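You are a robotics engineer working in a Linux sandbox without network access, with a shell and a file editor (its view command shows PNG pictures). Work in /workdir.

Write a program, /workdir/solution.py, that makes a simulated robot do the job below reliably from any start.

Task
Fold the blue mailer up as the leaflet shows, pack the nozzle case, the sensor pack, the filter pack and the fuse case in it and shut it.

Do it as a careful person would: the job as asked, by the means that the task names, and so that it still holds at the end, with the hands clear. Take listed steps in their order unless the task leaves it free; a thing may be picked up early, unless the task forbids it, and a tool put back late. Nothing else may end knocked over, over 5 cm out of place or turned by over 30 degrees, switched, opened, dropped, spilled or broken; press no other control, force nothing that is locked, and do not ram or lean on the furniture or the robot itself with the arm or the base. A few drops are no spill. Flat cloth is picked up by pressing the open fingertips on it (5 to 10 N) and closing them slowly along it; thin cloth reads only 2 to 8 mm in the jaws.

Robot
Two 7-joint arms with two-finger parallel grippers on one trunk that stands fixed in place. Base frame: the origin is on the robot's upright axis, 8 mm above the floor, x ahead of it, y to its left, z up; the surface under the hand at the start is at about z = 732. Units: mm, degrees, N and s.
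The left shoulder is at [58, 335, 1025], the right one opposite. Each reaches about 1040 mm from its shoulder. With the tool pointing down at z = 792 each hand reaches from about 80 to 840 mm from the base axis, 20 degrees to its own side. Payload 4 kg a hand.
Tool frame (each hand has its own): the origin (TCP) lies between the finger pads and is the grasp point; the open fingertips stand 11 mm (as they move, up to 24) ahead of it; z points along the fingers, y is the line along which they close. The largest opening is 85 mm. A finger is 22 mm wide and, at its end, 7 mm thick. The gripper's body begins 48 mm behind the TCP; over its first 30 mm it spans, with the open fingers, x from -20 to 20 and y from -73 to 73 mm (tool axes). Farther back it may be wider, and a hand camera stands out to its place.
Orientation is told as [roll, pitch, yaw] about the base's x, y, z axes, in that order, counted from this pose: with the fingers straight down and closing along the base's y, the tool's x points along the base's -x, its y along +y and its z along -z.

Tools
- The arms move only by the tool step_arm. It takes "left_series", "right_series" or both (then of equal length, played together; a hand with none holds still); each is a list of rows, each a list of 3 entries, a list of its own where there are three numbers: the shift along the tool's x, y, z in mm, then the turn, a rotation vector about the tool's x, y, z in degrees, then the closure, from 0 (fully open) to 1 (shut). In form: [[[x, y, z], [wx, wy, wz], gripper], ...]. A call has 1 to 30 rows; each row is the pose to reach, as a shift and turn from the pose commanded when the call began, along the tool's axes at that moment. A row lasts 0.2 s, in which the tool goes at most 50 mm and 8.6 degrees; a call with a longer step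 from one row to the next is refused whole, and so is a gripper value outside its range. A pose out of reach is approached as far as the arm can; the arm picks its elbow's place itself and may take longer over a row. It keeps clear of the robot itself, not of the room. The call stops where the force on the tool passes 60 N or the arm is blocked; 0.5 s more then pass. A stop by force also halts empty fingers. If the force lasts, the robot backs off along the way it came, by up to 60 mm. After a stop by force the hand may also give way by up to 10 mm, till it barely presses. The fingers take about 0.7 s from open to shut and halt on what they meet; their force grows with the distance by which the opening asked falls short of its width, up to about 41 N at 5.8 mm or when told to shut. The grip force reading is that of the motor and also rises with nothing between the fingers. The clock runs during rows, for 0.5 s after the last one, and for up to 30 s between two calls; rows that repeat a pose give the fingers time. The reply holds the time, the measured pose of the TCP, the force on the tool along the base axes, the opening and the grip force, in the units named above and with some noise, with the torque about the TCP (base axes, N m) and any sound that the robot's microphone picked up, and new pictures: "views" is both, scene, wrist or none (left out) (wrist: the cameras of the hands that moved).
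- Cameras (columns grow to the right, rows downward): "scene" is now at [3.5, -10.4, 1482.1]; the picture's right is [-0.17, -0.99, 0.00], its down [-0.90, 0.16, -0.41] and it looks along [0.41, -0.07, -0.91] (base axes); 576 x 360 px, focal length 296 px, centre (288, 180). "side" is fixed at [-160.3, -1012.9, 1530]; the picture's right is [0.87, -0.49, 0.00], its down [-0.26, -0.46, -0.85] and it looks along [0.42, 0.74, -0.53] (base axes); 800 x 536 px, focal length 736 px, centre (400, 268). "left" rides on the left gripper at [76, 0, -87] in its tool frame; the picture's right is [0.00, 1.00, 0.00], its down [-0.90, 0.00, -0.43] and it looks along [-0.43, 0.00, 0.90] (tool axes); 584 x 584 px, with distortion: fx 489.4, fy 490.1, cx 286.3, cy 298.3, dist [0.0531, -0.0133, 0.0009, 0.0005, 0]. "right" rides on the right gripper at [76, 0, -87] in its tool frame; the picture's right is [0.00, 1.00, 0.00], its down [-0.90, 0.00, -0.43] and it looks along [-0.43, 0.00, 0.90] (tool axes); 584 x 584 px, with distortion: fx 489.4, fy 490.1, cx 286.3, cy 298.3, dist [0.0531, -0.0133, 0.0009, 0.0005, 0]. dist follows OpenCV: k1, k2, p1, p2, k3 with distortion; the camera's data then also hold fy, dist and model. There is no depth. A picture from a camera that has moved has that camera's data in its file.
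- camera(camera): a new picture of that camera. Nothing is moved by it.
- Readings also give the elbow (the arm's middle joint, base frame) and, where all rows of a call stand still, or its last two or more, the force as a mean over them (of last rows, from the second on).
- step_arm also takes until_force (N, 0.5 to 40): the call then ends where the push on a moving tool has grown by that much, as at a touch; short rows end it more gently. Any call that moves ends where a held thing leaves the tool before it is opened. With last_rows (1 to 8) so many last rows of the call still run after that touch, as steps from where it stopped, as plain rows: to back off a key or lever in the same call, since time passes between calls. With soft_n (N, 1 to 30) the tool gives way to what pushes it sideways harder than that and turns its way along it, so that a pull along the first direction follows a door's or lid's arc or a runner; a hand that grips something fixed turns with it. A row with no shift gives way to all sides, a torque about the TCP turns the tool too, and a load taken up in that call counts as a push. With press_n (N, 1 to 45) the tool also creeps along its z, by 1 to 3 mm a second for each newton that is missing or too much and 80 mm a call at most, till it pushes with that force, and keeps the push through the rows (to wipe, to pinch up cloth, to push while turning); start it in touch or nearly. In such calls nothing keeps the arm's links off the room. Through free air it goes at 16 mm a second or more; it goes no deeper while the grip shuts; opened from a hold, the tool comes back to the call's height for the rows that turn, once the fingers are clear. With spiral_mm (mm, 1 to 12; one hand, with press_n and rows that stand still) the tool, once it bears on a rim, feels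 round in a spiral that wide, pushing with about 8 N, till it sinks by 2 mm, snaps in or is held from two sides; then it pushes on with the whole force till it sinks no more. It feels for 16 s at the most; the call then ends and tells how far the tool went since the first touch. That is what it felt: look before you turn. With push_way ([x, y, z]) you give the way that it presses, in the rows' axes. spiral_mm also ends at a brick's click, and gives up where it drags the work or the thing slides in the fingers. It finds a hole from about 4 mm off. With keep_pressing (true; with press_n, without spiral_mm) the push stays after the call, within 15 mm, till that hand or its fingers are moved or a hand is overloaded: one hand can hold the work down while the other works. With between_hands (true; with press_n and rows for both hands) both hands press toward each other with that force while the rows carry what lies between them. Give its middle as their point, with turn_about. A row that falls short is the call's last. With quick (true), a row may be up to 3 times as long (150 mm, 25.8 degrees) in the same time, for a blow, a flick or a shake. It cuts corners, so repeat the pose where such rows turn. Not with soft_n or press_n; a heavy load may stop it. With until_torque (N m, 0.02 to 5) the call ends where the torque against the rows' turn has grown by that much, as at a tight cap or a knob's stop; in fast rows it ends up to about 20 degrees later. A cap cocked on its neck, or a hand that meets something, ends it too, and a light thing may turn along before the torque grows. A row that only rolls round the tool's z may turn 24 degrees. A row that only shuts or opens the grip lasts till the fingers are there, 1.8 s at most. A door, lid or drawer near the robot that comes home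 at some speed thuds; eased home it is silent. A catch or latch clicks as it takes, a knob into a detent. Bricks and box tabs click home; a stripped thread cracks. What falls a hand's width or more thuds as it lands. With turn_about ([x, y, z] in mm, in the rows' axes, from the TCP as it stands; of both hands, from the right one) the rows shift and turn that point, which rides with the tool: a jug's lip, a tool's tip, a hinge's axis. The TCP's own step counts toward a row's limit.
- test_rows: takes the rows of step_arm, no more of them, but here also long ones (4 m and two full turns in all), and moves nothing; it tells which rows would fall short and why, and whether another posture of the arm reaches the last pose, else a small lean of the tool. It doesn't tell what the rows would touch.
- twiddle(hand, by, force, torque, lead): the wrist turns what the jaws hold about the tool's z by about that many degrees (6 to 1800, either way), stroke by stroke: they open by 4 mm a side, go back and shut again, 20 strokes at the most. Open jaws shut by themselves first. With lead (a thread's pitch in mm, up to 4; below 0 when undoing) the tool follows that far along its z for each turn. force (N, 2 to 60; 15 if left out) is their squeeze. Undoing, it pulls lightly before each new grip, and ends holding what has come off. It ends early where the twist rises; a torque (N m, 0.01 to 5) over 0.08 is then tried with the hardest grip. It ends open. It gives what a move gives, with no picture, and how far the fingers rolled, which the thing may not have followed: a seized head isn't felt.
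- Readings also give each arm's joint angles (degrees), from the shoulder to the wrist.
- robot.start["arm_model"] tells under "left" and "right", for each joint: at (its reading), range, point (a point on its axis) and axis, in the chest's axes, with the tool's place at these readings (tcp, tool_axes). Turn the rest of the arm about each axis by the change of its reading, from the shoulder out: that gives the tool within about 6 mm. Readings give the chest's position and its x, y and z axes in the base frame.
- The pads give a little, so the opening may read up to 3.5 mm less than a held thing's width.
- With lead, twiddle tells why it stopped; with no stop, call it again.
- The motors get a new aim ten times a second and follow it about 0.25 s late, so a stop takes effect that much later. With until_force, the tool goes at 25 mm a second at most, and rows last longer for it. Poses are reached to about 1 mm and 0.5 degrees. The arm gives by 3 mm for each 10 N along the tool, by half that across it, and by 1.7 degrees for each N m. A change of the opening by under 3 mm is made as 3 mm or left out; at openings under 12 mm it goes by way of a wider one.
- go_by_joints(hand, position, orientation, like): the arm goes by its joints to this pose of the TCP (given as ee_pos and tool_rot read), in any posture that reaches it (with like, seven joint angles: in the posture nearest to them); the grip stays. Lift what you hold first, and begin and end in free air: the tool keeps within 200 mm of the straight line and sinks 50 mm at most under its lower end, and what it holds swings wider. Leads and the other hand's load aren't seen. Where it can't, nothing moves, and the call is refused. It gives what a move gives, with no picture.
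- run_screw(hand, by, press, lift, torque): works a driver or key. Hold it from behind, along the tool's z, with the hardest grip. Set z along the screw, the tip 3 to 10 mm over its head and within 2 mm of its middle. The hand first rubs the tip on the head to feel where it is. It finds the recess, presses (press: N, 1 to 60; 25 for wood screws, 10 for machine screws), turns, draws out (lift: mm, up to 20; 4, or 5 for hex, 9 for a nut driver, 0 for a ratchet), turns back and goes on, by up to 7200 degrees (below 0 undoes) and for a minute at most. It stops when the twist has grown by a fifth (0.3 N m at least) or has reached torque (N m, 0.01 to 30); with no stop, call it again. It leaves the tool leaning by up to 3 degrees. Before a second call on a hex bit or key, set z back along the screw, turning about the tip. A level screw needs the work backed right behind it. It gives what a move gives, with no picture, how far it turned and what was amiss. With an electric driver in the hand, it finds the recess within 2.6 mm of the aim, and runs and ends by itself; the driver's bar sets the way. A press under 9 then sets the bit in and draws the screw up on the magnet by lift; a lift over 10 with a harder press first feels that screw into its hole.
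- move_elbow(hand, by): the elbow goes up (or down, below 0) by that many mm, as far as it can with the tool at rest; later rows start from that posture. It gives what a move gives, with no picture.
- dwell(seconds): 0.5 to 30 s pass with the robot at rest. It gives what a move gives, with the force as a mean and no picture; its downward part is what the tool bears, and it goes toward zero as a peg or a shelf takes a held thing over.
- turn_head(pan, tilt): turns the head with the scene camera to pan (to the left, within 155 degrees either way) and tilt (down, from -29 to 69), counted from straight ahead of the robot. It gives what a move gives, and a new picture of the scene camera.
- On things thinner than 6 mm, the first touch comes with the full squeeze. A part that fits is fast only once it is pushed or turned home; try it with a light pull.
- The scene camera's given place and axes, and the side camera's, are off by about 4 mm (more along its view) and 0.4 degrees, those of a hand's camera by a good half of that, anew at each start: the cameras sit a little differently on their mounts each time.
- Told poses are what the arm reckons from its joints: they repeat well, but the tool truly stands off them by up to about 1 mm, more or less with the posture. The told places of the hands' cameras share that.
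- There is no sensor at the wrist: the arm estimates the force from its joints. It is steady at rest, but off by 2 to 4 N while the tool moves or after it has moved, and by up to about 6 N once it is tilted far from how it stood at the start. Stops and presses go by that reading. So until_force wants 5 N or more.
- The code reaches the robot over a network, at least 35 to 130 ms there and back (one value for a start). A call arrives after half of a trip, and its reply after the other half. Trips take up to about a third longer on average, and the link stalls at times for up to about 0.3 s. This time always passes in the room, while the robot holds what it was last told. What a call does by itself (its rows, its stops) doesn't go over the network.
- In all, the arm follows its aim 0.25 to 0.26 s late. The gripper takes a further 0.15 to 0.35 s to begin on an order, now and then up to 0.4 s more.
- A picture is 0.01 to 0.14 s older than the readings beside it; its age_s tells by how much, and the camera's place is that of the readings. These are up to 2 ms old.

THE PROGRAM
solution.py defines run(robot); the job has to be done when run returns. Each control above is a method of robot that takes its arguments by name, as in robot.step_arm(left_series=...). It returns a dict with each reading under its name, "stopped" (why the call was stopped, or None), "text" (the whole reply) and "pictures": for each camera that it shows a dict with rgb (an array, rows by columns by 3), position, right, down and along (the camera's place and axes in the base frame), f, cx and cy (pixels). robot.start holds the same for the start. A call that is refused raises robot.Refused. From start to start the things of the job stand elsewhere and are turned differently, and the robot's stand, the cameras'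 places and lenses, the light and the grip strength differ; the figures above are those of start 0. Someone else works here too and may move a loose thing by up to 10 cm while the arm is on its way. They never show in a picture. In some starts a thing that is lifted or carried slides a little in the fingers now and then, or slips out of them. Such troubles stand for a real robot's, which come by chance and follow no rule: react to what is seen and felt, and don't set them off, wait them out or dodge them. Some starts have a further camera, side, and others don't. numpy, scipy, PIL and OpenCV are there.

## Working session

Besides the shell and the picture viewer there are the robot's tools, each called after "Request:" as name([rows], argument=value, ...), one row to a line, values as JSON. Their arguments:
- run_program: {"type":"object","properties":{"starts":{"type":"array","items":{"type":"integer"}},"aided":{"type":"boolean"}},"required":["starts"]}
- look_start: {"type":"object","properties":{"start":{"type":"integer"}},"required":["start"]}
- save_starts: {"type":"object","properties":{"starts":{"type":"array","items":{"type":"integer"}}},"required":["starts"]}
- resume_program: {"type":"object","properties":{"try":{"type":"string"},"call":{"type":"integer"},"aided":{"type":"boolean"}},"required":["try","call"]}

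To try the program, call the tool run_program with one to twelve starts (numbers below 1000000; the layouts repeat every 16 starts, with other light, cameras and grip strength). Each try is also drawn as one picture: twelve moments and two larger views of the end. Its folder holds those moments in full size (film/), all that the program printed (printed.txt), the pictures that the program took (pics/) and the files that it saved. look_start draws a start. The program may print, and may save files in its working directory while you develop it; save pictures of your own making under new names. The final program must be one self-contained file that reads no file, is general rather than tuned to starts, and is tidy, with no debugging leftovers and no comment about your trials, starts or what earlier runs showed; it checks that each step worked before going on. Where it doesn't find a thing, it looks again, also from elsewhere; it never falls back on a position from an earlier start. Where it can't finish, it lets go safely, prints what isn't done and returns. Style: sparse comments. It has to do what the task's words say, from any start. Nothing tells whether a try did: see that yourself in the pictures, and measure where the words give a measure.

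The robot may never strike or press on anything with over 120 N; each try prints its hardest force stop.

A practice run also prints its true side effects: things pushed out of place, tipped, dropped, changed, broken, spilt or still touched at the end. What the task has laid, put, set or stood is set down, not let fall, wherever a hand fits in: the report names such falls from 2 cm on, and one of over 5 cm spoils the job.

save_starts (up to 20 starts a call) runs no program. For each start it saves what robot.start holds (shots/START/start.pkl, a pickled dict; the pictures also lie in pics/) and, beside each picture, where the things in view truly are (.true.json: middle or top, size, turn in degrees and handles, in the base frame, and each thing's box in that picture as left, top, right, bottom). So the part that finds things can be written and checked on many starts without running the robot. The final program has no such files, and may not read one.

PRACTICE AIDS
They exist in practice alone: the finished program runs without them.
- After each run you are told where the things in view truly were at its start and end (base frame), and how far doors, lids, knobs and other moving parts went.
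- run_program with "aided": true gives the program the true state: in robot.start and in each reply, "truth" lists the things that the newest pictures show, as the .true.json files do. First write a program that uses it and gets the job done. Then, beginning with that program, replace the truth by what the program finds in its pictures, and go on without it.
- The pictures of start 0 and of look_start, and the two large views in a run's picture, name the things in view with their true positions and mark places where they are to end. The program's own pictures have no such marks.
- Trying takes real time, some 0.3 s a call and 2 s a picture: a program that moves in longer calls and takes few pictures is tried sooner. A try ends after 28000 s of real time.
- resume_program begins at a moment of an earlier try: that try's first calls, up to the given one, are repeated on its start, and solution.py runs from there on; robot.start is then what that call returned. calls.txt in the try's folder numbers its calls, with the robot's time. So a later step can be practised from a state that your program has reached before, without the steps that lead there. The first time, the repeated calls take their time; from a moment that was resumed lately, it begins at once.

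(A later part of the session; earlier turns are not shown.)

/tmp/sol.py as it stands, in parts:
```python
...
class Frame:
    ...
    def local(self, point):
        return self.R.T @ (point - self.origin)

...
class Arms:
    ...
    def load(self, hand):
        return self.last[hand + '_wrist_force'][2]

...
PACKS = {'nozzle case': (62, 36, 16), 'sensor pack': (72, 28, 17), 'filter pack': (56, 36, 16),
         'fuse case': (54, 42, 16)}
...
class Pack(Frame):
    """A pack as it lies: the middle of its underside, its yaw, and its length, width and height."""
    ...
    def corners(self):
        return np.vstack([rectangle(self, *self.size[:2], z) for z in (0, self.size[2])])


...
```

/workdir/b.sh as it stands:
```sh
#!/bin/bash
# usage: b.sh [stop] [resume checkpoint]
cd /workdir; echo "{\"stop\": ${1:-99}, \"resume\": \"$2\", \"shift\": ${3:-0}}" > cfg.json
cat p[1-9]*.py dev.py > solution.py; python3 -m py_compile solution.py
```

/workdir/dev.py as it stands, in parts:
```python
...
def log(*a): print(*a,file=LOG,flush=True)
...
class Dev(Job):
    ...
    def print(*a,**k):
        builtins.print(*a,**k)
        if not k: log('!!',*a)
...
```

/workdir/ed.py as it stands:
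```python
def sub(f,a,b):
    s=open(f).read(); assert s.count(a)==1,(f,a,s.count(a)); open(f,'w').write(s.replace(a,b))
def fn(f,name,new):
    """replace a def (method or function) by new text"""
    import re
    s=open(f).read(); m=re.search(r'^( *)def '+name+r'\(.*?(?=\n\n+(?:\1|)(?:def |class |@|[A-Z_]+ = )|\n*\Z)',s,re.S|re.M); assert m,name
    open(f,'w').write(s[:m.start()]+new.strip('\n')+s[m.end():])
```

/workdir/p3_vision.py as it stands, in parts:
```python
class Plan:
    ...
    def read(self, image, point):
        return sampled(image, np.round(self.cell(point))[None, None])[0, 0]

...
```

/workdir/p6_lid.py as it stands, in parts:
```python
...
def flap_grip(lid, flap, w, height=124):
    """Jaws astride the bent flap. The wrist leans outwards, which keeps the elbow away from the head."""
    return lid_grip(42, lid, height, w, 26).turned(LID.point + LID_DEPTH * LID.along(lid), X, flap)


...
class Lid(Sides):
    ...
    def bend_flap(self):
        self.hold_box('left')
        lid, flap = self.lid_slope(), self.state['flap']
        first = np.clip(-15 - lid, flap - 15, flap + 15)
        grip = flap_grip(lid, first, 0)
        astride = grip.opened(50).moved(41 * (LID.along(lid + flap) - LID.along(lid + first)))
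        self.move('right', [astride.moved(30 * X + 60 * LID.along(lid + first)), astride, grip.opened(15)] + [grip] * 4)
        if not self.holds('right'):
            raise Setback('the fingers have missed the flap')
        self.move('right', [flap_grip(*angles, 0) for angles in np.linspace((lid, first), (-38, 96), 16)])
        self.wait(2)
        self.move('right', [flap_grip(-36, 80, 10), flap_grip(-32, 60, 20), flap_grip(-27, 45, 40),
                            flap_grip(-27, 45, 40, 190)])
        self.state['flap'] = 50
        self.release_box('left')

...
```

Request:
resume_program(try="114_start167", call=303, aided=true)

```text
start 167: the program ran to its end; ended at 794 s after 233 calls; force stops 0; side effects: none; picture: runs/117_start167/film.png
truly, at the start (base frame, mm): blue mailer middle [430.0, -36.0, 740.0], turned -120.0 degrees; nozzle case middle [390.0, 212.0, 746.0], turned 78.0 degrees; blue mailer inside top [434.0, -38.0, 741.0], turned -120.0 degrees; sensor pack middle [555.0, 188.0, 747.0], turned -166.0 degrees; filter pack middle [361.0, -426.0, 746.0], turned 179.0 degrees; fuse case middle [363.0, -313.0, 746.0], turned -44.0 degrees; blue mailer right lid wing middle [523.0, -214.0, 740.0], turned to 0.0 degrees (shut 90.0, open 0.0); blue mailer left inner wall middle [526.0, 128.0, 740.0], turned to 0.0 degrees (shut 90.0, open 0.0); blue mailer right back ear middle [443.0, -182.0, 740.0], turned to 0.0 degrees (shut 90.0, open 0.0); blue mailer left wall top middle [510.0, 101.0, 740.0], turned to 0.0 degrees (shut 90.0, open 0.0); blue mailer left outer wall middle [494.0, 74.0, 740.0], turned to -0.0 degrees (shut 90.0, open 0.0); blue mailer left front ear middle [418.0, 110.0, 740.0], turned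 to -0.0 degrees (shut 90.0, open 0.0); blue mailer lid middle [576.0, -121.0, 740.0], turned to -0.0 degrees (shut 90.0, open 0.0); blue mailer right wall top middle [351.0, -173.0, 740.0], turned to 0.0 degrees (shut 90.0, open 0.0); blue mailer right outer wall middle [367.0, -146.0, 740.0], turned to -0.0 degrees (shut 90.0, open 0.0); blue mailer right inner wall middle [335.0, -200.0, 740.0], turned to 0.0 degrees (shut 90.0, open 0.0)
truly, at the end (base frame, mm): blue mailer middle [444.0, 0.0, 740.0], turned -91.0 degrees; nozzle case middle [445.0, -61.0, 749.0], turned -1.0 degrees; sensor pack middle [447.0, 61.0, 750.0], turned -1.0 degrees; filter pack middle [470.0, 2.0, 749.0], turned -91.0 degrees; fuse case middle [426.0, 3.0, 749.0], turned 89.0 degrees; blue mailer left wall top middle [446.0, 95.0, 797.0], turned to 91.0 degrees (shut 90.0, open 0.0); blue mailer right wall top middle [443.0, -96.0, 796.0], turned to 93.2 degrees (shut 90.0, open 0.0); blue mailer left lid wing middle [446.0, 85.0, 773.0], turned to 93.7 degrees (shut 90.0, open 0.0); blue mailer right lid wing middle [444.0, -86.0, 773.0], turned to 94.2 degrees (shut 90.0, open 0.0); blue mailer left outer wall middle [446.0, 98.0, 768.0], turned to 89.5 degrees (shut 90.0, open 0.0); blue mailer right outer wall middle [443.0, -99.0, 768.0], turned to 89.5 degrees (shut 90.0, open 0.0); blue mailer left inner wall middle [446.0, 91.0, 768.0], turned to 88.3 degrees (shut 90.0, open 0.0); blue mailer right inner wall middle [443.0, -92.0, 768.0], turned to 86.1 degrees (shut 90.0, open 0.0); blue mailer lid middle [445.0, 0.0, 794.0], turned to 91.5 degrees (shut 90.0, open 0.0); blue mailer front wall middle [388.0, 0.0, 768.0], turned to 89.4 degrees (shut 90.0, open 0.0);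 blue mailer tuck flap middle [391.0, 0.0, 767.0], turned to 88.0 degrees (shut 90.0, open 0.0)
truly, parts that move: blue mailer right lid wing turns from 90 (shut) to 0 (open) degrees: 0 at the start, 0 to 165.7 on the way, 94.2 at the end; blue mailer left inner wall turns from 90 (shut) to 0 (open) degrees: 0 at the start, 0 to 88.3 on the way, 88.3 at the end; blue mailer right back ear turns from 90 (shut) to 0 (open) degrees: 0 at the start, 0 to 89.5 on the way, 89.5 at the end; blue mailer left wall top turns from 90 (shut) to 0 (open) degrees: 0 at the start, 0 to 91 on the way, 91 at the end; blue mailer left outer wall turns from 90 (shut) to 0 (open) degrees: -0 at the start, -0 to 90.4 on the way, 89.5 at the end; blue mailer left front ear turns from 90 (shut) to 0 (open) degrees: -0 at the start, -0 to 90.2 on the way, 89.5 at the end; blue mailer lid turns from 90 (shut) to 0 (open) degrees: -0 at the start, -31.9 to 91.5 on the way, 91.5 at the end; blue mailer right wall top turns from 90 (shut) to 0 (open) degrees: 0 at the start, 0 to 93.3 on the way, 93.2 at the end
check False
```

```bash
cd /workdir && cat > l6.sh <<'E'
#!/bin/bash
sed -n "1,/STEP 10/p" runs/$1*/log.txt | grep -v "joints\|SEE\|stand_by\|press:" | sed -E 's/ ((L|R)(o|t|i|fe|be)|front|back)=[-0-9/]+//g' | cut -c1-150
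E
chmod +x l6.sh; ./l6.sh 117; grep "!!\|>>" runs/117*/log.txt | cut -c1-200
```

```text
  LOOK 311 443.2,-2.9,737.6 -90.9 err 0.1,-0.2,1.0 -0.1 mis 0.002,0.006,0.001 lid=-2/-5 flap=3/1 Lw=71/69 Rw=3/0 0.3s
!! check False
== STEP 7
312 t496 bend_wing:5 |l -201.2,96.3,221.3 w0.0 F1,-1,-0 M0,-0 y-0 Lw=69 lid=-5 flap=1
313 t498 approach:2 |r 22.5,72.0,239.1 w55.2 F-0,-1,-1 M0,-0 y-0 Lw=69 lid=-5 flap=1
    ~~ 315 blue mailer 443,-3,740 -> 430,-2,745 tilt 4
315 t500 bend_wing:7 |r 22.7,66.6,154.7 w2.8 F1,0,-0 M-1,-13 y-0 TILT4 Lw=69 lid=-8
  LOOK 318 429.0,-3.5,737.6 -91.0 err -1.5,1.0,6.0 0.0 mis 0.006,0.013,0.049 lid=-6/-8 Lw=71/69 Rw=3/0 0.3s
319 t503 push_wing:3 |l -111.6,94.2,116.1 w0.0 F-1,-1,1 M-2,1 y0 TILT4 Lw=69 lid=-8
320 t506 push_wing:4 |l -55.0,50.0,125.8 w0.0 F-2,-1,-0 M-1,1 y0 TILT4 Lw=161 lid=-8
321 t510 wait |l -55.1,49.7,125.7 w0.0 F-2,-1,-0 |r 21.8,81.1,154.7 w2.8 F1,1,0 M-1,1 y0 TILT4 Lw=160 lid=-8
322 t513 push_wing:6 |l -188.8,48.3,225.6 w0.0 F1,0,-0 M-2,1 y0 TILT4 Lw=94 lid=-8
323 t515 bend_wing:12 |r 22.9,71.8,240.0 w54.8 F1,0,-1 M-0,-5 y0 Lw=94 lid=-8
  LOOK 327 424.7,-2.9,737.6 -91.1 err 0.1,-0.7,1.0 0.1 mis 0.002,0.005,0.001 lid=-4/-8 Lw=98/94 Rw=2/0 0.4s
== STEP 8
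328 t521 bend_wing:5 |r 202.4,98.2,219.6 w0.0 F-0,1,-0 M0,-1 y0 Lw=94 lid=-8
329 t524 approach:2 |l -22.3,77.7,240.5 w54.8 F-1,-1,-2 M0,-1 y0 Lw=94 lid=-8
331 t526 bend_wing:7 |l -22.7,68.9,155.7 w2.8 F-2,-0,-1 M-2,-12 y0 TILT3 Lw=94 lid=-9
  LOOK 334 413.1,-0.6,737.6 -91.5 err 0.4,-0.1,5.0 0.5 mis 0.002,0.063,0.007 lid=-10/-9 flap=1/-0 Lw=98/94 Rw=2/0 0.3s
335 t529 push_wing:3 |r 112.2,96.4,114.0 w0.0 F0,1,0 M0,-0 y1 TILT3 Lw=94 lid=-9
336 t532 push_wing:4 |r 56.1,52.5,124.6 w0.0 F1,-1,0 M0,1 y1 TILT3 Lw=94 lid=-9 Rw=166
337 t536 wait |l -21.1,80.7,155.8 w2.8 F0,1,-2 |r 56.5,52.5,124.7 w0.0 F-0,-1,0 M1,1 y1 TILT3 Lw=94 lid=-9 Rw=165
338 t539 push_wing:6 |r 189.6,48.9,226.8 w0.0 F-0,1,0 M0,-0 y1 TILT3 Lw=94 lid=-9 Rw=94
339 t541 bend_wing:12 |l -22.4,77.3,240.9 w54.8 F1,0,-1 M0,-2 y1 Lw=94 lid=-9 Rw=94
  LOOK 343 411.3,-0.9,737.6 -91.4 err 0.1,-0.3,1.0 0.4 mis 0.004,0.003,0.002 lid=-8/-9 flap=3/-0 Lw=96/94 Rw=96/94 0.3s
== STEP 9
344 t547 approach:2 |l -1.6,-56.8,99.1 w34.0 F0,-1,-0 M0,-0 y0 Lw=94 lid=-9 Rw=94
346 t552 lead_mailer:5 |l -0.7,-58.2,29.3 w2.8 F-2,-1,5 M0,-2 y-1
    ~~ 347 blue mailer 409,-1,740 -> 443,-1,740 tilt 0
347 t555 lead_mailer:8 |l -0.7,-24.1,29.2 w2.8 F0,-2,1 M-1,32 y0
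348 t557 lead_mailer:10 |l -0.3,-57.8,107.9 w34.0 F-0,-2,-0 M1,-1 y-1 Lw=94 lid=-8 Rw=94
  LOOK 352 443.8,-0.9,737.6 -90.6 err 0.1,0.2,1.0 -0.4 mis 0.004,0.003,0.002 lid=-8/-8 flap=3/-0 Lw=96/94 Rw=96/94 0.2s
353 t561 approach:2 |l -138.0,-5.1,138.7 w60.0 F-2,0,-1 M0,0 y-0 Lw=94 lid=-8 Rw=94
  LOOK 360 443.9,-1.0,737.6 -90.8 err 0.0,0.1,1.0 -0.2 mis 0.004,0.002,0.002 lid=-8/-8 flap=2/-0 Lw=96/94 Rw=96/94 0.2s
361 t568 bend_flap:6 |r 42.7,75.1,180.8 w2.8 F-1,1,0 M0,-1 y-0 Lw=94 lid=-8 Rw=94 flap=-7
362 t572 bend_flap:9 |r 43.0,110.3,156.5 w2.8 F3,-2,7 M0,0 y1 Lw=94 lid=-32 Rw=94 flap=93
363 t575 wait |l -102.7,-4.0,56.5 w62.8 F-5,-5,34 |r 43.0,110.4,156.3 w2.8 F3,-2,7 M0,0 y1 Lw=94 lid=-32 Rw=94 flap=93
364 t578 bend_flap:11 |r 42.1,81.6,231.8 w40.4 F-0,0,1 M0,0 y1 Lw=94 lid=-9 flap=39
365 t580 release_box:2 |l -136.5,-4.2,127.2 w62.8 F1,-2,-1 M0,0 y1 Lw=94 lid=-9 Rw=94 flap=39
367 t584 flap_is_bent:2 |r 109.6,70.7,299.9 w85.0 F0,0,-0 M0,0 y1 Lw=94 lid=-9 Rw=94 flap=39
  LOOK 370 444.6,-0.8,737.6 -90.4 err 0.2,-0.6,1.0 0.4 mis 0.017,0.005,0.010 lid=-7/-9 flap=35/39 Lw=96/94 Rw=96/94 0.5s
  LOOK 374 444.5,-1.0,737.6 -90.4 err 0.0,-0.5,1.0 0.4 mis 0.004,0.005,0.003 lid=-9/-9 flap=42/39 Lw=96/94 Rw=96/94 0.2s
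== STEP 10
!! check False
```

```bash
cd /workdir && ./b.sh 99 runs/115_start167/cp9.pkl 9
```

```text
(no output)
```

Request:
resume_program(try="114_start167", call=376, aided=true)

```text
start 167: the program ran to its end; ended at 829 s after 191 calls; force stops 0; side effects: none; picture: runs/118_start167/film.png
truly, at the start (base frame, mm): blue mailer middle [430.0, -36.0, 740.0], turned -120.0 degrees; nozzle case middle [390.0, 212.0, 746.0], turned 78.0 degrees; blue mailer inside top [434.0, -38.0, 741.0], turned -120.0 degrees; sensor pack middle [555.0, 188.0, 747.0], turned -166.0 degrees; filter pack middle [361.0, -426.0, 746.0], turned 179.0 degrees; fuse case middle [363.0, -313.0, 746.0], turned -44.0 degrees; blue mailer right lid wing middle [523.0, -214.0, 740.0], turned to 0.0 degrees (shut 90.0, open 0.0); blue mailer left inner wall middle [526.0, 128.0, 740.0], turned to 0.0 degrees (shut 90.0, open 0.0); blue mailer right back ear middle [443.0, -182.0, 740.0], turned to 0.0 degrees (shut 90.0, open 0.0); blue mailer left wall top middle [510.0, 101.0, 740.0], turned to 0.0 degrees (shut 90.0, open 0.0); blue mailer left outer wall middle [494.0, 74.0, 740.0], turned to -0.0 degrees (shut 90.0, open 0.0); blue mailer left front ear middle [418.0, 110.0, 740.0], turned to -0.0 degrees (shut 90.0, open 0.0); blue mailer lid middle [576.0, -121.0, 740.0], turned to -0.0 degrees (shut 90.0, open 0.0); blue mailer right wall top middle [351.0, -173.0, 740.0], turned to 0.0 degrees (shut 90.0, open 0.0); blue mailer right outer wall middle [367.0, -146.0, 740.0], turned to -0.0 degrees (shut 90.0, open 0.0); blue mailer right inner wall middle [335.0, -200.0, 740.0], turned to 0.0 degrees (shut 90.0, open 0.0)
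truly, at the end (base frame, mm): blue mailer middle [445.0, -14.0, 740.0], turned -93.0 degrees; nozzle case middle [356.0, 296.0, 746.0], turned 77.0 degrees; blue mailer inside top [449.0, -14.0, 741.0], turned -93.0 degrees; sensor pack middle [621.0, 281.0, 747.0], turned -166.0 degrees; filter pack middle [361.0, -426.0, 746.0], turned 179.0 degrees; fuse case middle [395.0, -328.0, 746.0], turned -44.0 degrees; blue mailer right lid wing middle [486.0, -102.0, 855.0], turned to 93.6 degrees (shut 90.0, open 0.0); blue mailer left lid wing middle [496.0, 73.0, 855.0], turned to 81.9 degrees (shut 90.0, open 0.0); blue mailer tuck flap middle [509.0, -18.0, 928.0], turned to 34.0 degrees (shut 90.0, open 0.0); blue mailer left wall top middle [450.0, 81.0, 796.0], turned to 92.5 degrees (shut 90.0, open 0.0); blue mailer right wall top middle [440.0, -109.0, 796.0], turned to 93.2 degrees (shut 90.0, open 0.0); blue mailer left outer wall middle [451.0, 84.0, 768.0], turned to 89.5 degrees (shut 90.0, open 0.0); blue mailer lid middle [511.0, -18.0, 851.0], turned to -8.2 degrees (shut 90.0, open 0.0); blue mailer right outer wall middle [440.0, -112.0, 768.0], turned to 89.5 degrees (shut 90.0, open 0.0); blue mailer left front ear middle [419.0, 83.0, 767.0], turned to 89.5 degrees (shut 90.0, open 0.0); blue mailer left inner wall middle [450.0, 77.0, 768.0], turned to 86.7 degrees (shut 90.0, open 0.0)
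truly, parts that move: blue mailer right lid wing turns from 90 (shut) to 0 (open) degrees: 0 at the start, 0 to 164.5 on the way, 93.6 at the end; blue mailer left inner wall turns from 90 (shut) to 0 (open) degrees: 0 at the start, 0 to 88.3 on the way, 86.7 at the end; blue mailer right back ear turns from 90 (shut) to 0 (open) degrees: 0 at the start, 0 to 89.5 on the way, 89.5 at the end; blue mailer left wall top turns from 90 (shut) to 0 (open) degrees: 0 at the start, 0 to 92.8 on the way, 92.5 at the end; blue mailer left outer wall turns from 90 (shut) to 0 (open) degrees: -0 at the start, -0 to 90.4 on the way, 89.5 at the end; blue mailer left front ear turns from 90 (shut) to 0 (open) degrees: -0 at the start, -0 to 90.1 on the way, 89.5 at the end; blue mailer lid turns from 90 (shut) to 0 (open) degrees: -0 at the start, -35.1 to 14.7 on the way, -8.2 at the end; blue mailer right wall top turns from 90 (shut) to 0 (open) degrees: 0 at the start, 0 to 93.3 on the way, 93.2 at the end
check False
FAILED bend the flap
```

```bash
cd /workdir && ./l6.sh 118 | head -40; grep "!!\|>>" runs/118*/log.txt | cut -c1-200
```

```text
326 t591 flap_is_bent:2 |r 109.6,69.9,300.1 w85.0 F0,0,0 M6,4 y-3 Lw=82 lid=-4 Rw=94 flap=-59
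  LOOK 329 442.5,-12.0,737.6 -93.4 err -0.0,0.5,1.0 0.4 mis 0.003,0.005,0.006 lid=-4/-4 flap=-52/-59 Lw=92/82 Rw=97/94 1.0s
  LOOK 333 442.9,-12.1,737.6 -93.5 err -0.1,0.1,1.0 0.5 mis 0.003,0.005,0.002 lid=-5/-4 flap=-51/-59 Lw=92/82 Rw=97/94 0.2s
!! check False
== STEP 9
334 t595 approach:2 |l -137.6,-5.0,138.7 w60.4 F-1,-1,-1 M-0,0 y0 Lw=82 lid=-4 Rw=94 flap=-59
  LOOK 341 443.0,-12.4,737.6 -93.4 err -0.4,-0.0,1.0 0.4 mis 0.004,0.003,0.002 lid=-5/-4 flap=-52/-59 Lw=92/82 Rw=97/94 0.2s
342 t603 bend_flap:6 |r 41.6,71.5,183.3 w2.8 F0,1,7 M-0,-0 y0 Lw=82 lid=-2 Rw=94 flap=-40
343 t607 bend_flap:9 |r 42.2,110.3,155.8 w2.8 F2,-1,5 M-0,-0 y0 Lw=82 lid=-35 Rw=94 flap=96
344 t610 wait |l -102.1,-3.4,56.7 w63.2 F-3,-5,36 |r 42.2,110.5,155.5 w2.8 F2,-2,4 M-0,-0 y0 Lw=82 lid=-35 Rw=94 flap=97
345 t613 bend_flap:11 |r 41.8,80.9,232.6 w40.0 F1,-1,1 M-0,-0 y0 Lw=82 lid=-7 flap=32
346 t614 release_box:2 |l -137.2,-3.3,126.7 w63.2 F-1,-0,-0 M-0,-0 y0 Lw=82 lid=-7 Rw=94 flap=32
348 t618 flap_is_bent:2 |r 109.9,69.6,300.5 w85.0 F1,-0,0 M-0,-0 y0 Lw=82 lid=-7 Rw=94 flap=32
  LOOK 351 443.5,-12.4,737.6 -93.2 err -0.4,-0.5,1.0 0.2 mis 0.017,0.004,0.015 lid=-6/-7 flap=28/32 Lw=92/82 Rw=97/94 0.6s
  LOOK 355 443.4,-12.2,737.6 -93.3 err -0.1,-0.5,1.0 0.3 mis 0.004,0.005,0.004 lid=-7/-7 flap=34/32 Lw=92/82 Rw=97/94 0.2s
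356 t622 approach:2 |l -138.2,-4.8,138.7 w60.0 F-1,-2,-0 M-0,-0 y0 Lw=82 lid=-7 Rw=94 flap=32
  LOOK 363 443.3,-12.2,737.6 -93.4 err -0.2,-0.3,1.0 0.4 mis 0.003,0.003,0.004 lid=-7/-7 flap=35/32 Lw=92/82 Rw=97/94 0.3s
364 t629 bend_flap:6 |r 42.4,68.2,183.3 w2.8 F1,-0,4 M-0,-0 y0 Lw=82 lid=-8 Rw=94 flap=20
365 t633 bend_flap:9 |r 42.6,110.5,155.4 w2.8 F1,-1,5 M-0,-0 y0 Lw=82 lid=-34 Rw=94 flap=95
366 t636 wait |l -101.5,-3.8,56.9 w62.8 F-1,-6,33 |r 42.6,110.2,155.5 w2.8 F0,-1,5 M-0,-0 y0 Lw=82 lid=-34 Rw=94 flap=95
367 t640 bend_flap:11 |r 42.6,80.9,232.9 w40.4 F1,0,1 M-0,-0 y0 Lw=82 lid=-7 flap=33
368 t641 release_box:2 |l -136.9,-3.6,126.9 w62.8 F-1,-1,-1 M-0,-0 y0 Lw=82 lid=-7 Rw=94 flap=33
370 t645 flap_is_bent:2 |r 110.1,69.9,300.9 w85.0 F1,0,1 M-0,-0 y0 Lw=82 lid=-7 Rw=94 flap=33
  LOOK 373 443.8,-12.2,737.6 -93.3 err -0.2,-0.8,1.0 0.3 mis 0.016,0.005,0.014 lid=-6/-7 flap=29/33 Lw=92/82 Rw=97/94 0.5s
  LOOK 377 443.7,-12.4,737.6 -93.3 err -0.4,-0.8,1.0 0.3 mis 0.003,0.005,0.004 lid=-6/-7 flap=35/33 Lw=92/82 Rw=97/94 0.2s
378 t649 approach:2 |l -137.9,-5.1,138.7 w60.4 F-1,-1,-1 M-0,-1 y0 Lw=82 lid=-7 Rw=94 flap=33
  LOOK 385 443.9,-12.5,737.6 -93.4 err -0.5,-0.9,1.0 0.4 mis 0.003,0.003,0.005 lid=-7/-7 flap=36/33 Lw=92/82 Rw=97/94 0.2s
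386 t656 bend_flap:6 |r 42.0,67.8,183.6 w2.8 F0,-1,4 M-0,-1 y0 Lw=82 lid=-8 Rw=94 flap=22
387 t661 bend_flap:9 |r 42.4,110.9,155.5 w2.8 F-0,0,6 M-1,0 y0 Lw=82 lid=-34 Rw=94 flap=95
388 t663 wait |l -101.5,-4.7,57.0 w62.4 F-1,-7,33 |r 42.5,110.9,155.2 w2.8 F-1,0,6 M-1,0 y0 Lw=82 lid=-35 Rw=94 flap=95
389 t668 bend_flap:11 |r 41.9,81.0,232.6 w40.0 F0,-0,0 M-1,0 y0 Lw=82 lid=-8 flap=33
390 t669 release_box:2 |l -136.6,-5.2,127.6 w62.8 F-1,-1,-2 M-1,0 y0 Lw=82 lid=-8 Rw=94 flap=33
  HOME right -69,48,-94,97,-139,-85,72 -> -47,14,-30,104,8,64,14
395 t689 flap_is_bent:2 |r 109.4,69.2,299.2 w84.8 F1,1,0 M-1,0 y0 Lw=82 lid=-8 Rw=94 flap=33
  LOOK 398 444.3,-12.3,737.6 -93.2 err -0.3,-0.3,1.0 0.2 mis 0.016,0.005,0.015 lid=-7/-8 flap=29/33 Lw=92/82 Rw=97/94 0.5s
  LOOK 402 444.1,-12.8,737.6 -93.3 err -0.7,-0.1,1.0 0.3 mis 0.004,0.005,0.003 lid=-8/-8 flap=36/33 Lw=92/82 Rw=97/94 0.2s
403 t692 approach:2 |l -137.9,-5.2,138.6 w60.4 F-1,-2,-1 M-1,-0 y0 Lw=82 lid=-8 Rw=94 flap=33
  LOOK 410 444.2,-13.0,737.6 -93.4 err -1.0,-0.2,1.0 0.4 mis 0.004,0.004,0.003 lid=-7/-8 flap=35/33 Lw=92/82 Rw=97/94 0.2s
411 t700 bend_flap:6 |r 41.8,67.5,182.2 w2.8 F1,1,4 M-1,-0 y0 Lw=82 lid=-7 Rw=94 flap=20
412 t703 bend_flap:9 |r 41.8,110.2,155.6 w2.8 F3,-1,6 M-1,-0 y0 Lw=82 lid=-34 Rw=94 flap=94
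!! check False
!! FAILED bend the flap
```

```bash
cd /workdir && python3 - <<'E'
from ed import *
sub('p6_lid.py','''[flap_grip(-36, 80, 10), flap_grip(-32, 60, 20), flap_grip(-27, 45, 40),
                            flap_grip(-27, 45, 40, 190)])''','''[flap_grip(-36, 80, 10), flap_grip(lid / 2 - 19, 60, 20), flap_grip(lid, 45, 40),
                            flap_grip(lid, 45, 40, 190)])''')
E
./b.sh 99 runs/115_start167/cp9.pkl 9
```

```text
(no output)
```

Request:
resume_program(try="114_start167", call=376, aided=true)

```text
start 167: the program ran to its end; ended at 887 s after 239 calls; force stops 0; side effects: none; picture: runs/119_start167/film.png
truly, at the start (base frame, mm): blue mailer middle [430.0, -36.0, 740.0], turned -120.0 degrees; nozzle case middle [390.0, 212.0, 746.0], turned 78.0 degrees; blue mailer inside top [434.0, -38.0, 741.0], turned -120.0 degrees; sensor pack middle [555.0, 188.0, 747.0], turned -166.0 degrees; filter pack middle [361.0, -426.0, 746.0], turned 179.0 degrees; fuse case middle [363.0, -313.0, 746.0], turned -44.0 degrees; blue mailer right lid wing middle [523.0, -214.0, 740.0], turned to 0.0 degrees (shut 90.0, open 0.0); blue mailer left inner wall middle [526.0, 128.0, 740.0], turned to 0.0 degrees (shut 90.0, open 0.0); blue mailer right back ear middle [443.0, -182.0, 740.0], turned to 0.0 degrees (shut 90.0, open 0.0); blue mailer left wall top middle [510.0, 101.0, 740.0], turned to 0.0 degrees (shut 90.0, open 0.0); blue mailer left outer wall middle [494.0, 74.0, 740.0], turned to -0.0 degrees (shut 90.0, open 0.0); blue mailer left front ear middle [418.0, 110.0, 740.0], turned to -0.0 degrees (shut 90.0, open 0.0); blue mailer lid middle [576.0, -121.0, 740.0], turned to -0.0 degrees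 (shut 90.0, open 0.0); blue mailer right wall top middle [351.0, -173.0, 740.0], turned to 0.0 degrees (shut 90.0, open 0.0); blue mailer right outer wall middle [367.0, -146.0, 740.0], turned to -0.0 degrees (shut 90.0, open 0.0); blue mailer right inner wall middle [335.0, -200.0, 740.0], turned to 0.0 degrees (shut 90.0, open 0.0)
truly, at the end (base frame, mm): blue mailer middle [478.0, 0.0, 740.0], turned -85.0 degrees; nozzle case middle [487.0, -62.0, 749.0], turned 4.0 degrees; blue mailer inside top [482.0, 0.0, 741.0], turned -85.0 degrees; sensor pack middle [474.0, 59.0, 750.0], turned 6.0 degrees; filter pack middle [503.0, 1.0, 749.0], turned -85.0 degrees; fuse case middle [460.0, -3.0, 749.0], turned 94.0 degrees; blue mailer right wall top middle [486.0, -95.0, 796.0], turned to 92.9 degrees (shut 90.0, open 0.0); blue mailer left wall top middle [470.0, 95.0, 797.0], turned to 92.0 degrees (shut 90.0, open 0.0); blue mailer right lid wing middle [485.0, -85.0, 785.0], turned to 96.3 degrees (shut 90.0, open 0.0); blue mailer left lid wing middle [470.0, 87.0, 784.0], turned to 88.6 degrees (shut 90.0, open 0.0); blue mailer right outer wall middle [487.0, -99.0, 768.0], turned to 89.5 degrees (shut 90.0, open 0.0); blue mailer left outer wall middle [470.0, 98.0, 768.0], turned to 89.5 degrees (shut 90.0, open 0.0); blue mailer right inner wall middle [486.0, -91.0, 768.0], turned to 86.4 degrees (shut 90.0, open 0.0); blue mailer left inner wall middle [471.0, 91.0, 768.0], turned to 87.3 degrees (shut 90.0, open 0.0); blue mailer lid middle [482.0, 0.0, 805.0], turned to 82.5 degrees (shut 90.0, open 0.0); blue mailer tuck flap middle [426.0, -5.0, 788.0], turned to 95.2 degrees (shut 90.0, open 0.0)
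truly, parts that move: blue mailer right lid wing turns from 90 (shut) to 0 (open) degrees: 0 at the start, 0 to 96.8 on the way, 96.3 at the end; blue mailer left inner wall turns from 90 (shut) to 0 (open) degrees: 0 at the start, 0 to 87.3 on the way, 87.3 at the end; blue mailer right back ear turns from 90 (shut) to 0 (open) degrees: 0 at the start, 0 to 90 on the way, 89.5 at the end; blue mailer left wall top turns from 90 (shut) to 0 (open) degrees: 0 at the start, 0 to 92.7 on the way, 92 at the end; blue mailer left outer wall turns from 90 (shut) to 0 (open) degrees: -0 at the start, -0 to 90.4 on the way, 89.5 at the end; blue mailer left front ear turns from 90 (shut) to 0 (open) degrees: -0 at the start, -0 to 90.4 on the way, 89.5 at the end; blue mailer lid turns from 90 (shut) to 0 (open) degrees: -0 at the start, -34.7 to 83.4 on the way, 82.5 at the end; blue mailer right wall top turns from 90 (shut) to 0 (open) degrees: 0 at the start, 0 to 93.2 on the way, 92.9 at the end
check False
Setback: the flap has missed the inside of the front wall
```

```bash
cd /workdir && ./l6.sh 119 | head -22 | tail -17; grep "!!\|>>\|HOME" runs/119*/log.txt | cut -c1-200
```

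```text
326 t591 flap_is_bent:2 |r 109.6,69.9,300.1 w85.0 F0,0,0 M6,4 y-3 Lw=82 lid=-4 Rw=94 flap=-59
  LOOK 329 442.5,-12.0,737.6 -93.4 err -0.0,0.5,1.0 0.4 mis 0.003,0.005,0.006 lid=-4/-4 flap=-52/-59 Lw=92/82 Rw=97/94 0.9s
  LOOK 333 443.2,-12.4,737.6 -93.3 err -0.4,-0.2,1.0 0.3 mis 0.003,0.005,0.003 lid=-5/-4 flap=-51/-59 Lw=92/82 Rw=97/94 0.2s
!! check False
== STEP 9
334 t595 approach:2 |l -138.1,-5.1,138.8 w60.4 F-1,-1,-2 M-0,-0 y0 Lw=82 lid=-4 Rw=94 flap=-59
  LOOK 341 443.1,-12.8,737.6 -93.5 err -0.8,-0.1,1.0 0.5 mis 0.005,0.003,0.003 lid=-3/-4 flap=-53/-59 Lw=92/82 Rw=97/94 0.2s
342 t603 bend_flap:6 |r 42.5,71.1,182.5 w2.8 F2,1,6 M-1,-0 y0 Lw=82 lid=-2 Rw=94 flap=-39
343 t607 bend_flap:9 |r 42.7,110.7,155.8 w2.8 F3,-1,5 M-1,-0 y0 Lw=82 lid=-34 Rw=94 flap=96
344 t609 wait |l -101.8,-4.6,56.9 w62.8 F-2,-5,34 |r 42.8,110.8,155.5 w2.8 F2,-1,4 M-1,-0 y0 Lw=82 lid=-35 Rw=94 flap=96
345 t612 bend_flap:11 |r 41.4,5.8,228.3 w40.0 F1,-0,1 M-1,-0 y0 Lw=82 lid=-7 flap=43
346 t613 release_box:2 |l -137.2,-4.5,127.6 w63.2 F-0,-0,1 M-1,-0 y0 Lw=82 lid=-7 Rw=94 flap=43
348 t618 flap_is_bent:2 |r 109.2,70.0,300.4 w85.0 F1,-0,0 M-1,-0 y0 Lw=82 lid=-7 Rw=94 flap=43
  LOOK 351 443.7,-12.3,737.6 -93.3 err -0.3,-0.7,1.0 0.3 mis 0.019,0.011,0.007 lid=-6/-7 flap=39/43 Lw=92/82 Rw=97/94 0.5s
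  LOOK 355 443.6,-12.6,737.6 -93.3 err -0.6,-0.6,1.0 0.3 mis 0.004,0.010,0.009 lid=-6/-7 flap=44/43 Lw=92/82 Rw=97/94 0.2s
== STEP 10
!! check False
    >> 521 stopped in row 6 (left hand): the held thing left the tool; the commanded pose is now the measured one
!! Setback: the flap has missed the inside of the front wall
```

```bash
cd /workdir && sed -n '/STEP 14/,$p' runs/119*/log.txt | grep -v "joints\|SEE" | sed -E 's/ ((L|R)(o|t|i|fe|be))=[-0-9/]+//g' | cut -c1-170; ls runs/119_start167/pics/*.png | tail -12
```

```text
== STEP 14
483 t795 stand_by:2 |l -159.1,-11.5,229.8 w85.0 F-0,-2,-1 |r 160.7,-9.8,230.9 w85.0 F1,0,1 M-0,-0 y0 Lw=82 lid=-7 Rw=94 flap=32
  LOOK 486 445.3,-0.5,737.6 -90.3 err -0.5,-0.3,1.0 0.3 mis 0.005,0.006,0.005 front=92/90 back=89/89 lid=-6/-7 flap=36/32 Lw=86/82 Rw=97/94 0.3s
487 t796 approach:2 |r 138.9,-6.1,139.3 w60.0 F0,0,0 M-0,-0 y0 Lw=82 lid=-7 Rw=94 flap=32
489 t798 press:2 |r 103.8,-6.8,63.4 w60.0 F1,-1,0 M-0,-0 y0 back=89 front=90 Lw=82 lid=-7 Rw=94
490 t799 press:6 |r 103.3,-4.8,56.1 w62.0 F2,-2,23 M-0,-0 y0 back=89 front=90 Lw=82 lid=-7 Rw=94
491 t800 press:6 |r 102.9,-4.3,55.9 w62.8 F4,-4,34 M-0,-0 y0 back=89 front=90 Lw=82 lid=-7 Rw=94
  LOOK 494 445.0,-0.9,737.6 -90.6 err -0.9,-0.1,1.0 0.6 mis 0.007,0.007,0.005 front=92/90 back=90/89 lid=-8/-7 flap=38/32 Lw=86/82 Rw=97/94 0.2s
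495 t804 push_wing:3 |l -111.7,90.4,117.7 w0.0 F-0,-0,-2 M-1,-0 y1 Lw=82 lid=-7 Rw=94
496 t807 push_wing:4 |l -78.5,26.4,127.6 w0.0 F-3,-2,-0 M-1,-0 y1 Lw=118 lid=-7 Rw=94 flap=32
497 t811 wait |l -78.4,26.1,127.5 w0.0 F-3,-2,-1 |r 102.6,-3.4,56.0 w62.8 F4,-4,34 M-1,-0 y1 Lw=117 lid=-7 Rw=94 flap=32
498 t813 push_wing:6 |l -189.0,42.8,225.2 w0.0 F-2,-0,-2 M-1,-0 y1 back=89 front=90 Lw=86 lid=-7 Rw=94
499 t815 release_box:2 |r 138.8,-4.2,127.0 w63.2 F1,0,1 M-1,-0 y1 front=90 Lw=86 lid=-7 Rw=94 flap=32
500 t819 stand_by:2 |l -158.9,-11.7,229.4 w84.8 F-1,-0,1 |r 161.2,-9.3,230.2 w83.2 F1,0,0 M-1,-0 y1 Lw=86 lid=-7 Rw=94 flap=32
  LOOK 503 445.3,-0.4,737.6 -90.2 err -0.4,-0.3,1.0 0.2 mis 0.004,0.005,0.003 front=92/90 back=89/89 lid=-6/-7 flap=36/32 Lw=88/86 Rw=97/94 0.3s
504 t820 stand_by:2 |l -159.4,-10.9,229.6 w84.8 F-1,-1,1 |r 160.5,-9.5,230.3 w83.2 F1,-0,0 M-0,-0 y0 Lw=86 lid=-7 Rw=94 flap=32
  LOOK 507 445.3,-0.2,737.6 -90.2 err -0.2,-0.3,1.0 0.2 mis 0.004,0.005,0.005 front=92/90 back=89/89 lid=-6/-7 flap=36/32 Lw=88/86 Rw=97/94 0.3s
508 t822 approach:2 |l -138.0,-5.1,138.2 w60.0 F-2,-2,-1 M-0,-0 y0 Lw=86 lid=-7 Rw=94 flap=32
510 t823 press:2 |l -103.1,-4.9,61.9 w60.0 F-1,-1,-1 M-0,-0 y0 back=89 front=90 Lw=86 lid=-7 Rw=94
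511 t824 press:6 |l -101.9,-4.1,56.7 w62.0 F-4,-4,27 M-0,-0 y0 back=89 front=90 Lw=86 lid=-7 Rw=94
512 t825 press:6 |l -102.0,-3.9,56.7 w62.8 F-4,-5,32 M-0,-0 y0 back=89 front=90 Lw=86 lid=-7 Rw=94
  LOOK 515 445.2,-0.2,737.6 -90.4 err -0.2,-0.2,1.0 0.4 mis 0.004,0.003,0.003 front=92/90 back=89/89 lid=-6/-7 flap=35/32 Lw=88/86 Rw=97/94 0.3s
516 t828 tuck_flap:6 |r 0.5,46.8,163.0 w70.4 F0,1,1 M-0,-0 y0 front=90 Lw=86 lid=-7 Rw=94 flap=32
517 t830 tuck_flap:9 |r 0.5,-37.1,146.3 w70.4 F1,2,1 M-0,-0 y0 front=90 Lw=87 lid=34 Rw=94 flap=32
518 t831 tuck_flap:9 |r 0.7,-45.3,139.8 w70.8 F-0,3,1 M-0,-0 y0 front=90 Lw=88 lid=40 Rw=94 flap=32
519 t832 tuck_flap:9 |r 0.7,-53.3,131.7 w70.4 F0,1,2 M-0,-0 y0 front=90 Lw=89 lid=47 Rw=94 flap=32
520 t834 tuck_flap:13 |r 0.5,-46.7,132.3 w44.0 F4,-10,11 M-1,7 y1 front=90 Lw=89 lid=58 Rw=94 flap=19
    ~~ 521 blue mailer 452,1,740 -> 482,2,740 tilt 0
    ~~ 521 nozzle case 456,-60,749 -> 491,-63,749 tilt 0
    ~~ 521 sensor pack 452,60,750 -> 477,61,750 tilt 0
    ~~ 521 filter pack 475,3,749 -> 506,4,749 tilt 0
    ~~ 521 fuse case 434,2,749 -> 465,-1,749 tilt 0
    >> 521 stopped in row 6 (left hand): the held thing left the tool; the commanded pose is now the measured one
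522 t838 play:13 |r -1.1,-45.8,74.8 w65.6 F5,5,16 M-1,41 y7 front=90 Lw=89 lid=80 flap=43
522 t838 tuck_flap:16 |r -1.1,-45.8,74.8 w65.6 F5,5,16 M-1,41 y7 front=90 Lw=89 lid=80 flap=43
523 t841 wait |l -106.2,6.7,54.9 w60.0 F-1,-3,0 |r -1.1,-45.9,74.6 w65.6 F4,5,15 M-1,41 y7 front=90 Lw=89 lid=80 flap=43
524 t842 tuck_flap:18 |r -0.2,-52.1,115.6 w64.4 F2,-0,2 M-0,33 y5 front=90 Lw=88 lid=58 Rw=94 flap=43
  LOOK 527 479.0,-0.4,737.6 -85.3 err -0.5,-1.0,1.0 0.3 mis 0.013,0.001,0.002 front=91/90 back=90/91 lid=61/58 flap=37/43 Lw=88/88 Rw=97/94 0.7s
!! Setback: the flap has missed the inside of the front wall
528 t846 withdraw:10 |r -7.3,-84.0,226.2 w64.4 F1,0,0 M-1,-1 y0 back=91 front=90 Lw=88 lid=47 Rw=94 flap=43
529 t848 withdraw:10 |l -132.2,-17.4,159.0 w60.0 F-1,-1,-1 M-1,-1 y0 back=91 front=90 Lw=88 lid=47 Rw=94 flap=43
530 t850 stand_by:2 |l -164.8,4.6,228.8 w85.0 F-1,-1,-0 |r 154.6,-22.6,228.6 w85.0 F1,-0,0 M-1,-1 y0 front=90 Lw=88 lid=47 Rw=94 flap=43
  LOOK 533 478.2,-0.7,737.6 -85.3 err -0.7,-0.1,1.0 0.3 mis 0.004,0.003,0.002 front=92/90 back=91/91 lid=46/47 flap=43/43 Lw=88/88 Rw=97/94 0.3s
534 t852 approach:2 |l -138.4,-4.9,137.4 w60.4 F-2,-0,-0 M-1,-0 y0 back=91 front=90 Lw=88 lid=47 Rw=94 flap=43
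536 t853 press:2 |l -102.4,-5.6,61.7 w60.4 F-1,0,-0 M-1,-0 y0 back=91 front=90 Lw=88 lid=47 Rw=94 flap=43
537 t855 press:6 |l -101.2,-4.2,57.3 w62.8 F-3,-3,27 M-1,-0 y0 back=91 front=90 Lw=89 lid=47 Rw=94 flap=43
538 t856 press:6 |l -101.2,-4.0,57.2 w63.2 F-2,-4,33 M-1,-0 y0 back=91 front=90 Lw=89 lid=47 Rw=94 flap=43
  LOOK 541 478.6,-0.8,737.6 -85.3 err -0.8,-0.5,1.0 0.3 mis 0.010,0.002,0.002 front=92/90 back=92/91 lid=45/47 flap=41/43 Lw=88/89 Rw=97/94 0.2s
542 t858 tuck_flap:6 |r -0.5,-40.9,143.5 w70.4 F1,0,0 M-1,-1 y0 back=91 front=90 Lw=89 lid=47 Rw=94 flap=43
543 t860 tuck_flap:9 |r 0.1,-50.7,131.7 w70.4 F1,1,1 M-1,-1 y0 back=91 front=90 Lw=89 lid=47 Rw=94 flap=43
544 t861 tuck_flap:9 |r 0.0,-52.3,130.9 w70.4 F1,1,1 M-1,-1 y0 back=91 front=90 Lw=89 lid=48 Rw=94 flap=43
545 t862 tuck_flap:9 |r 0.0,-52.2,131.1 w70.4 F1,1,1 M-1,-1 y0 back=91 front=90 Lw=89 lid=48 Rw=94 flap=43
546 t864 tuck_flap:13 |r 0.3,-39.0,127.6 w42.4 F1,1,-0 M-1,-1 y0 back=91 front=90 Lw=89 lid=48 Rw=94 flap=43
547 t867 tuck_flap:16 |r -0.6,-48.3,70.0 w65.2 F3,4,8 M-1,-1 y0 front=90 Lw=89 lid=80 Rw=94 flap=98
548 t870 wait |l -101.3,-4.3,57.2 w63.2 F-2,-3,33 |r -0.6,-48.5,69.9 w65.2 F3,4,8 M-1,-1 y0 front=90 Lw=89 lid=80 Rw=94 flap=98
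549 t871 tuck_flap:18 |r 0.1,-52.5,115.2 w64.4 F0,0,1 M-1,-1 y0 back=91 front=90 Lw=89 lid=80 Rw=94 flap=98
  LOOK 552 478.9,-0.8,737.6 -85.2 err -0.9,-0.9,1.0 0.2 mis 0.003,0.003,0.002 front=92/90 back=92/91 lid=79/80 flap=97/98 Lw=88/89 Rw=97/94 0.3s
553 t873 shut:13 |r 0.6,-34.5,112.8 w0.0 F1,1,-0 M-1,-1 y0 front=90 Lw=89 lid=80 Rw=94 flap=98
554 t875 shut:14 |r -0.1,-34.9,73.2 w0.0 F5,-4,19 M-1,-1 y0 front=90 Lw=89 lid=81 Rw=94 flap=98
555 t876 press:2 |r -0.2,-34.6,73.1 w0.0 F5,-4,19 M-1,-1 y0 front=90 Lw=89 lid=81 Rw=94 flap=97
556 t877 press:6 |r -0.2,-33.9,72.8 w0.0 F8,-8,37 M-1,-1 y0 front=90 Lw=89 lid=82 Rw=95 flap=96
557 t881 wait |l -101.5,-4.7,57.2 w63.2 F-2,-3,33 |r -0.3,-32.4,72.4 w0.0 F8,-6,35 M-1,-1 y0 front=90 Lw=89 lid=83 Rw=97 flap=94
558 t882 shut:18 |r 0.8,-34.5,157.8 w0.0 F1,-0,0 M-1,-1 y0 back=89 front=90 Lw=89 lid=83 flap=95
559 t884 release_box:2 |l -136.6,-4.6,126.4 w63.6 F-1,-1,-1 M-1,-1 y0 front=90 Lw=89 lid=82 Rw=96 flap=95
560 t886 stand_by:2 |l -164.9,4.8,228.6 w85.0 F-0,0,-0 |r 153.7,-23.6,228.6 w84.8 F2,0,0 M-1,-1 y0 Lw=89 Rw=96
  LOOK 563 478.6,-0.3,737.6 -85.4 err -0.3,-0.6,1.0 0.4 mis 0.003,0.007,0.010 front=91/90 back=89/89 lid=90/82 flap=90/95 Lw=88/89 Rw=97/96 0.3s
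runs/119_start167/pics/633_left.png
runs/119_start167/pics/634_right.png
runs/119_start167/pics/636_scene.png
runs/119_start167/pics/640_scene.png
runs/119_start167/pics/641_left.png
runs/119_start167/pics/642_right.png
runs/119_start167/pics/651_scene.png
runs/119_start167/pics/652_left.png
runs/119_start167/pics/653_right.png
runs/119_start167/pics/662_scene.png
runs/119_start167/pics/663_left.png
runs/119_start167/pics/664_right.png
```

```bash
cd /workdir && ls runs/114_start160 runs/119_start167 | head -30; cat > t3.py <<'E'
import glob,pickle,os
exec(''.join(open(f).read() for f in sorted(glob.glob('p[1-9]*.py'))))
for d in sorted(glob.glob('runs/*/looks')):
    if d<'runs/073': continue
    fs=sorted(glob.glob(d+'/*.pkl'))
    if not fs: continue
    try: T=pickle.load(open(fs[-1],'rb'))[3]
    except Exception: continue
    m=T['blue mailer']; F=Frame(m['centre'],m['yaw'])
    if T['lid']['now']<60: continue
    o=[]
    for n in PACKS:
        c=np.array([F.local(p) for p in Pack(T[n]['centre'],T[n]['yaw'],T[n]['size']).corners()]); o.append('%s %.0f..%.0f'%(n[:3],c[:,0].min(),c[:,0].max()))
    print(d[5:-6],*o,'ymin %.0f'%c[:,1].min(),'wings',T['left lid wing']['now'],T['right lid wing']['now'],'lid',T['lid']['now'])
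print([T[n]['size'] for n in PACKS],T['right lid wing'])
E
python3 t3.py
```

```text
runs/114_start160:
calls.txt
film
film.png
pics
printed.txt
solution.py

runs/119_start167:
calls.txt
film
film.png
log.txt
looks
pics
printed.txt
solution.py
073_start0 noz -77..-40 sen 48..76 fil -24..32 fus -23..31 ymin -38 wings 87.7 88.9 lid 91.4
073_start1 noz -76..-40 sen 50..83 fil -22..34 fus -22..32 ymin -39 wings 88.9 88.5 lid 91.5
073_start10 noz -77..-39 sen 48..76 fil -24..32 fus -23..31 ymin -39 wings 88.9 89.7 lid 91.5
073_start11 noz -79..-42 sen 44..74 fil -26..30 fus -26..28 ymin -38 wings 88.0 88.9 lid 91.5
073_start2 noz -76..-40 sen 48..78 fil -23..33 fus -23..32 ymin -39 wings 87.7 89.4 lid 91.3
073_start5 noz -77..-40 sen 49..77 fil -24..32 fus -22..32 ymin -38 wings 87.7 88.9 lid 91.5
073_start6 noz -77..-40 sen 48..78 fil -23..33 fus -23..31 ymin -39 wings 87.7 88.9 lid 91.5
073_start7 noz -76..-39 sen 48..78 fil -24..33 fus -22..32 ymin -38 wings 88.9 87.8 lid 91.5
073_start8 noz -77..-41 sen 47..77 fil -24..32 fus -24..30 ymin -38 wings 87.7 88.9 lid 91.3
073_start9 noz -76..-40 sen 49..77 fil -25..31 fus -23..32 ymin -39 wings 88.9 88.9 lid 91.5
074_start1 noz -76..-40 sen 47..77 fil -24..32 fus -23..31 ymin -40 wings 88.9 94.6 lid 91.2
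074_start12 noz -76..-40 sen 47..77 fil -24..32 fus -23..31 ymin -40 wings 93.5 94.9 lid 91.5
074_start13 noz -77..-39 sen 47..79 fil -24..32 fus -23..31 ymin -37 wings 93.4 95.6 lid 91.5
074_start14 noz -78..-42 sen 47..75 fil -26..30 fus -25..29 ymin -37 wings 95.6 96.6 lid 91.4
074_start15 noz -76..-38 sen 49..79 fil -24..32 fus -22..32 ymin -38 wings 88.9 90.1 lid 91.5
074_start3 noz -76..-38 sen 49..78 fil -24..32 fus -22..32 ymin -37 wings 91.8 96.3 lid 91.4
074_start4 noz -76..-40 sen 48..78 fil -23..33 fus -24..31 ymin -38 wings 91.9 92.0 lid 91.4
074_start9 noz -76..-39 sen 46..76 fil -25..32 fus -24..31 ymin -36 wings 92.6 93.1 lid 91.5
077_start3 noz -77..-39 sen 47..75 fil -25..32 fus -24..31 ymin -39 wings 91.6 96.2 lid 91.4
088_start107 noz -77..-33 sen 48..79 fil -19..41 fus -24..35 ymin -54 wings 98.5 96.5 lid 84.6
089_start107 noz -76..-39 sen 48..78 fil -24..32 fus -24..31 ymin -41 wings 98.6 93.9 lid 91.5
090_start107 noz -76..-39 sen 49..79 fil -24..32 fus -23..32 ymin -41 wings 98.7 96.5 lid 91.5
107_start15 noz 33..69 sen -81..-49 fil -52..4 fus -31..23 ymin -36 wings 88.9 90.0 lid 91.5
111_start15 noz 41..77 sen -77..-47 fil -32..24 fus -31..24 ymin -38 wings 88.9 90.1 lid 91.5
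112_start15 noz 37..75 sen -77..-49 fil -33..23 fus -31..23 ymin -39 wings 88.9 90.1 lid 91.4
117_start167 noz 43..79 sen -75..-47 fil -30..26 fus -30..24 ymin -39 wings 93.7 94.2 lid 91.5
119_start167 noz 44..81 sen -74..-44 fil -27..29 fus -26..29 ymin -40 wings 88.6 96.3 lid 82.5
[[62.0, 36.0, 16.0], [72.0, 28.0, 17.0], [56.0, 36.0, 16.0], [54.0, 42.0, 16.0]] {'name': 'blue mailer right lid wing', 'centre': [485.0, -85.0, 785.0], 'handles': [[470.0, -84.0, 768.0]], 'moves': 'turns', 'axis': [0.99, 0.08, -0.15], 'pivot': [491.0, -87.0, 805.0], 'now': 96.3, 'shut_open': [90.0, 0.0]}
```

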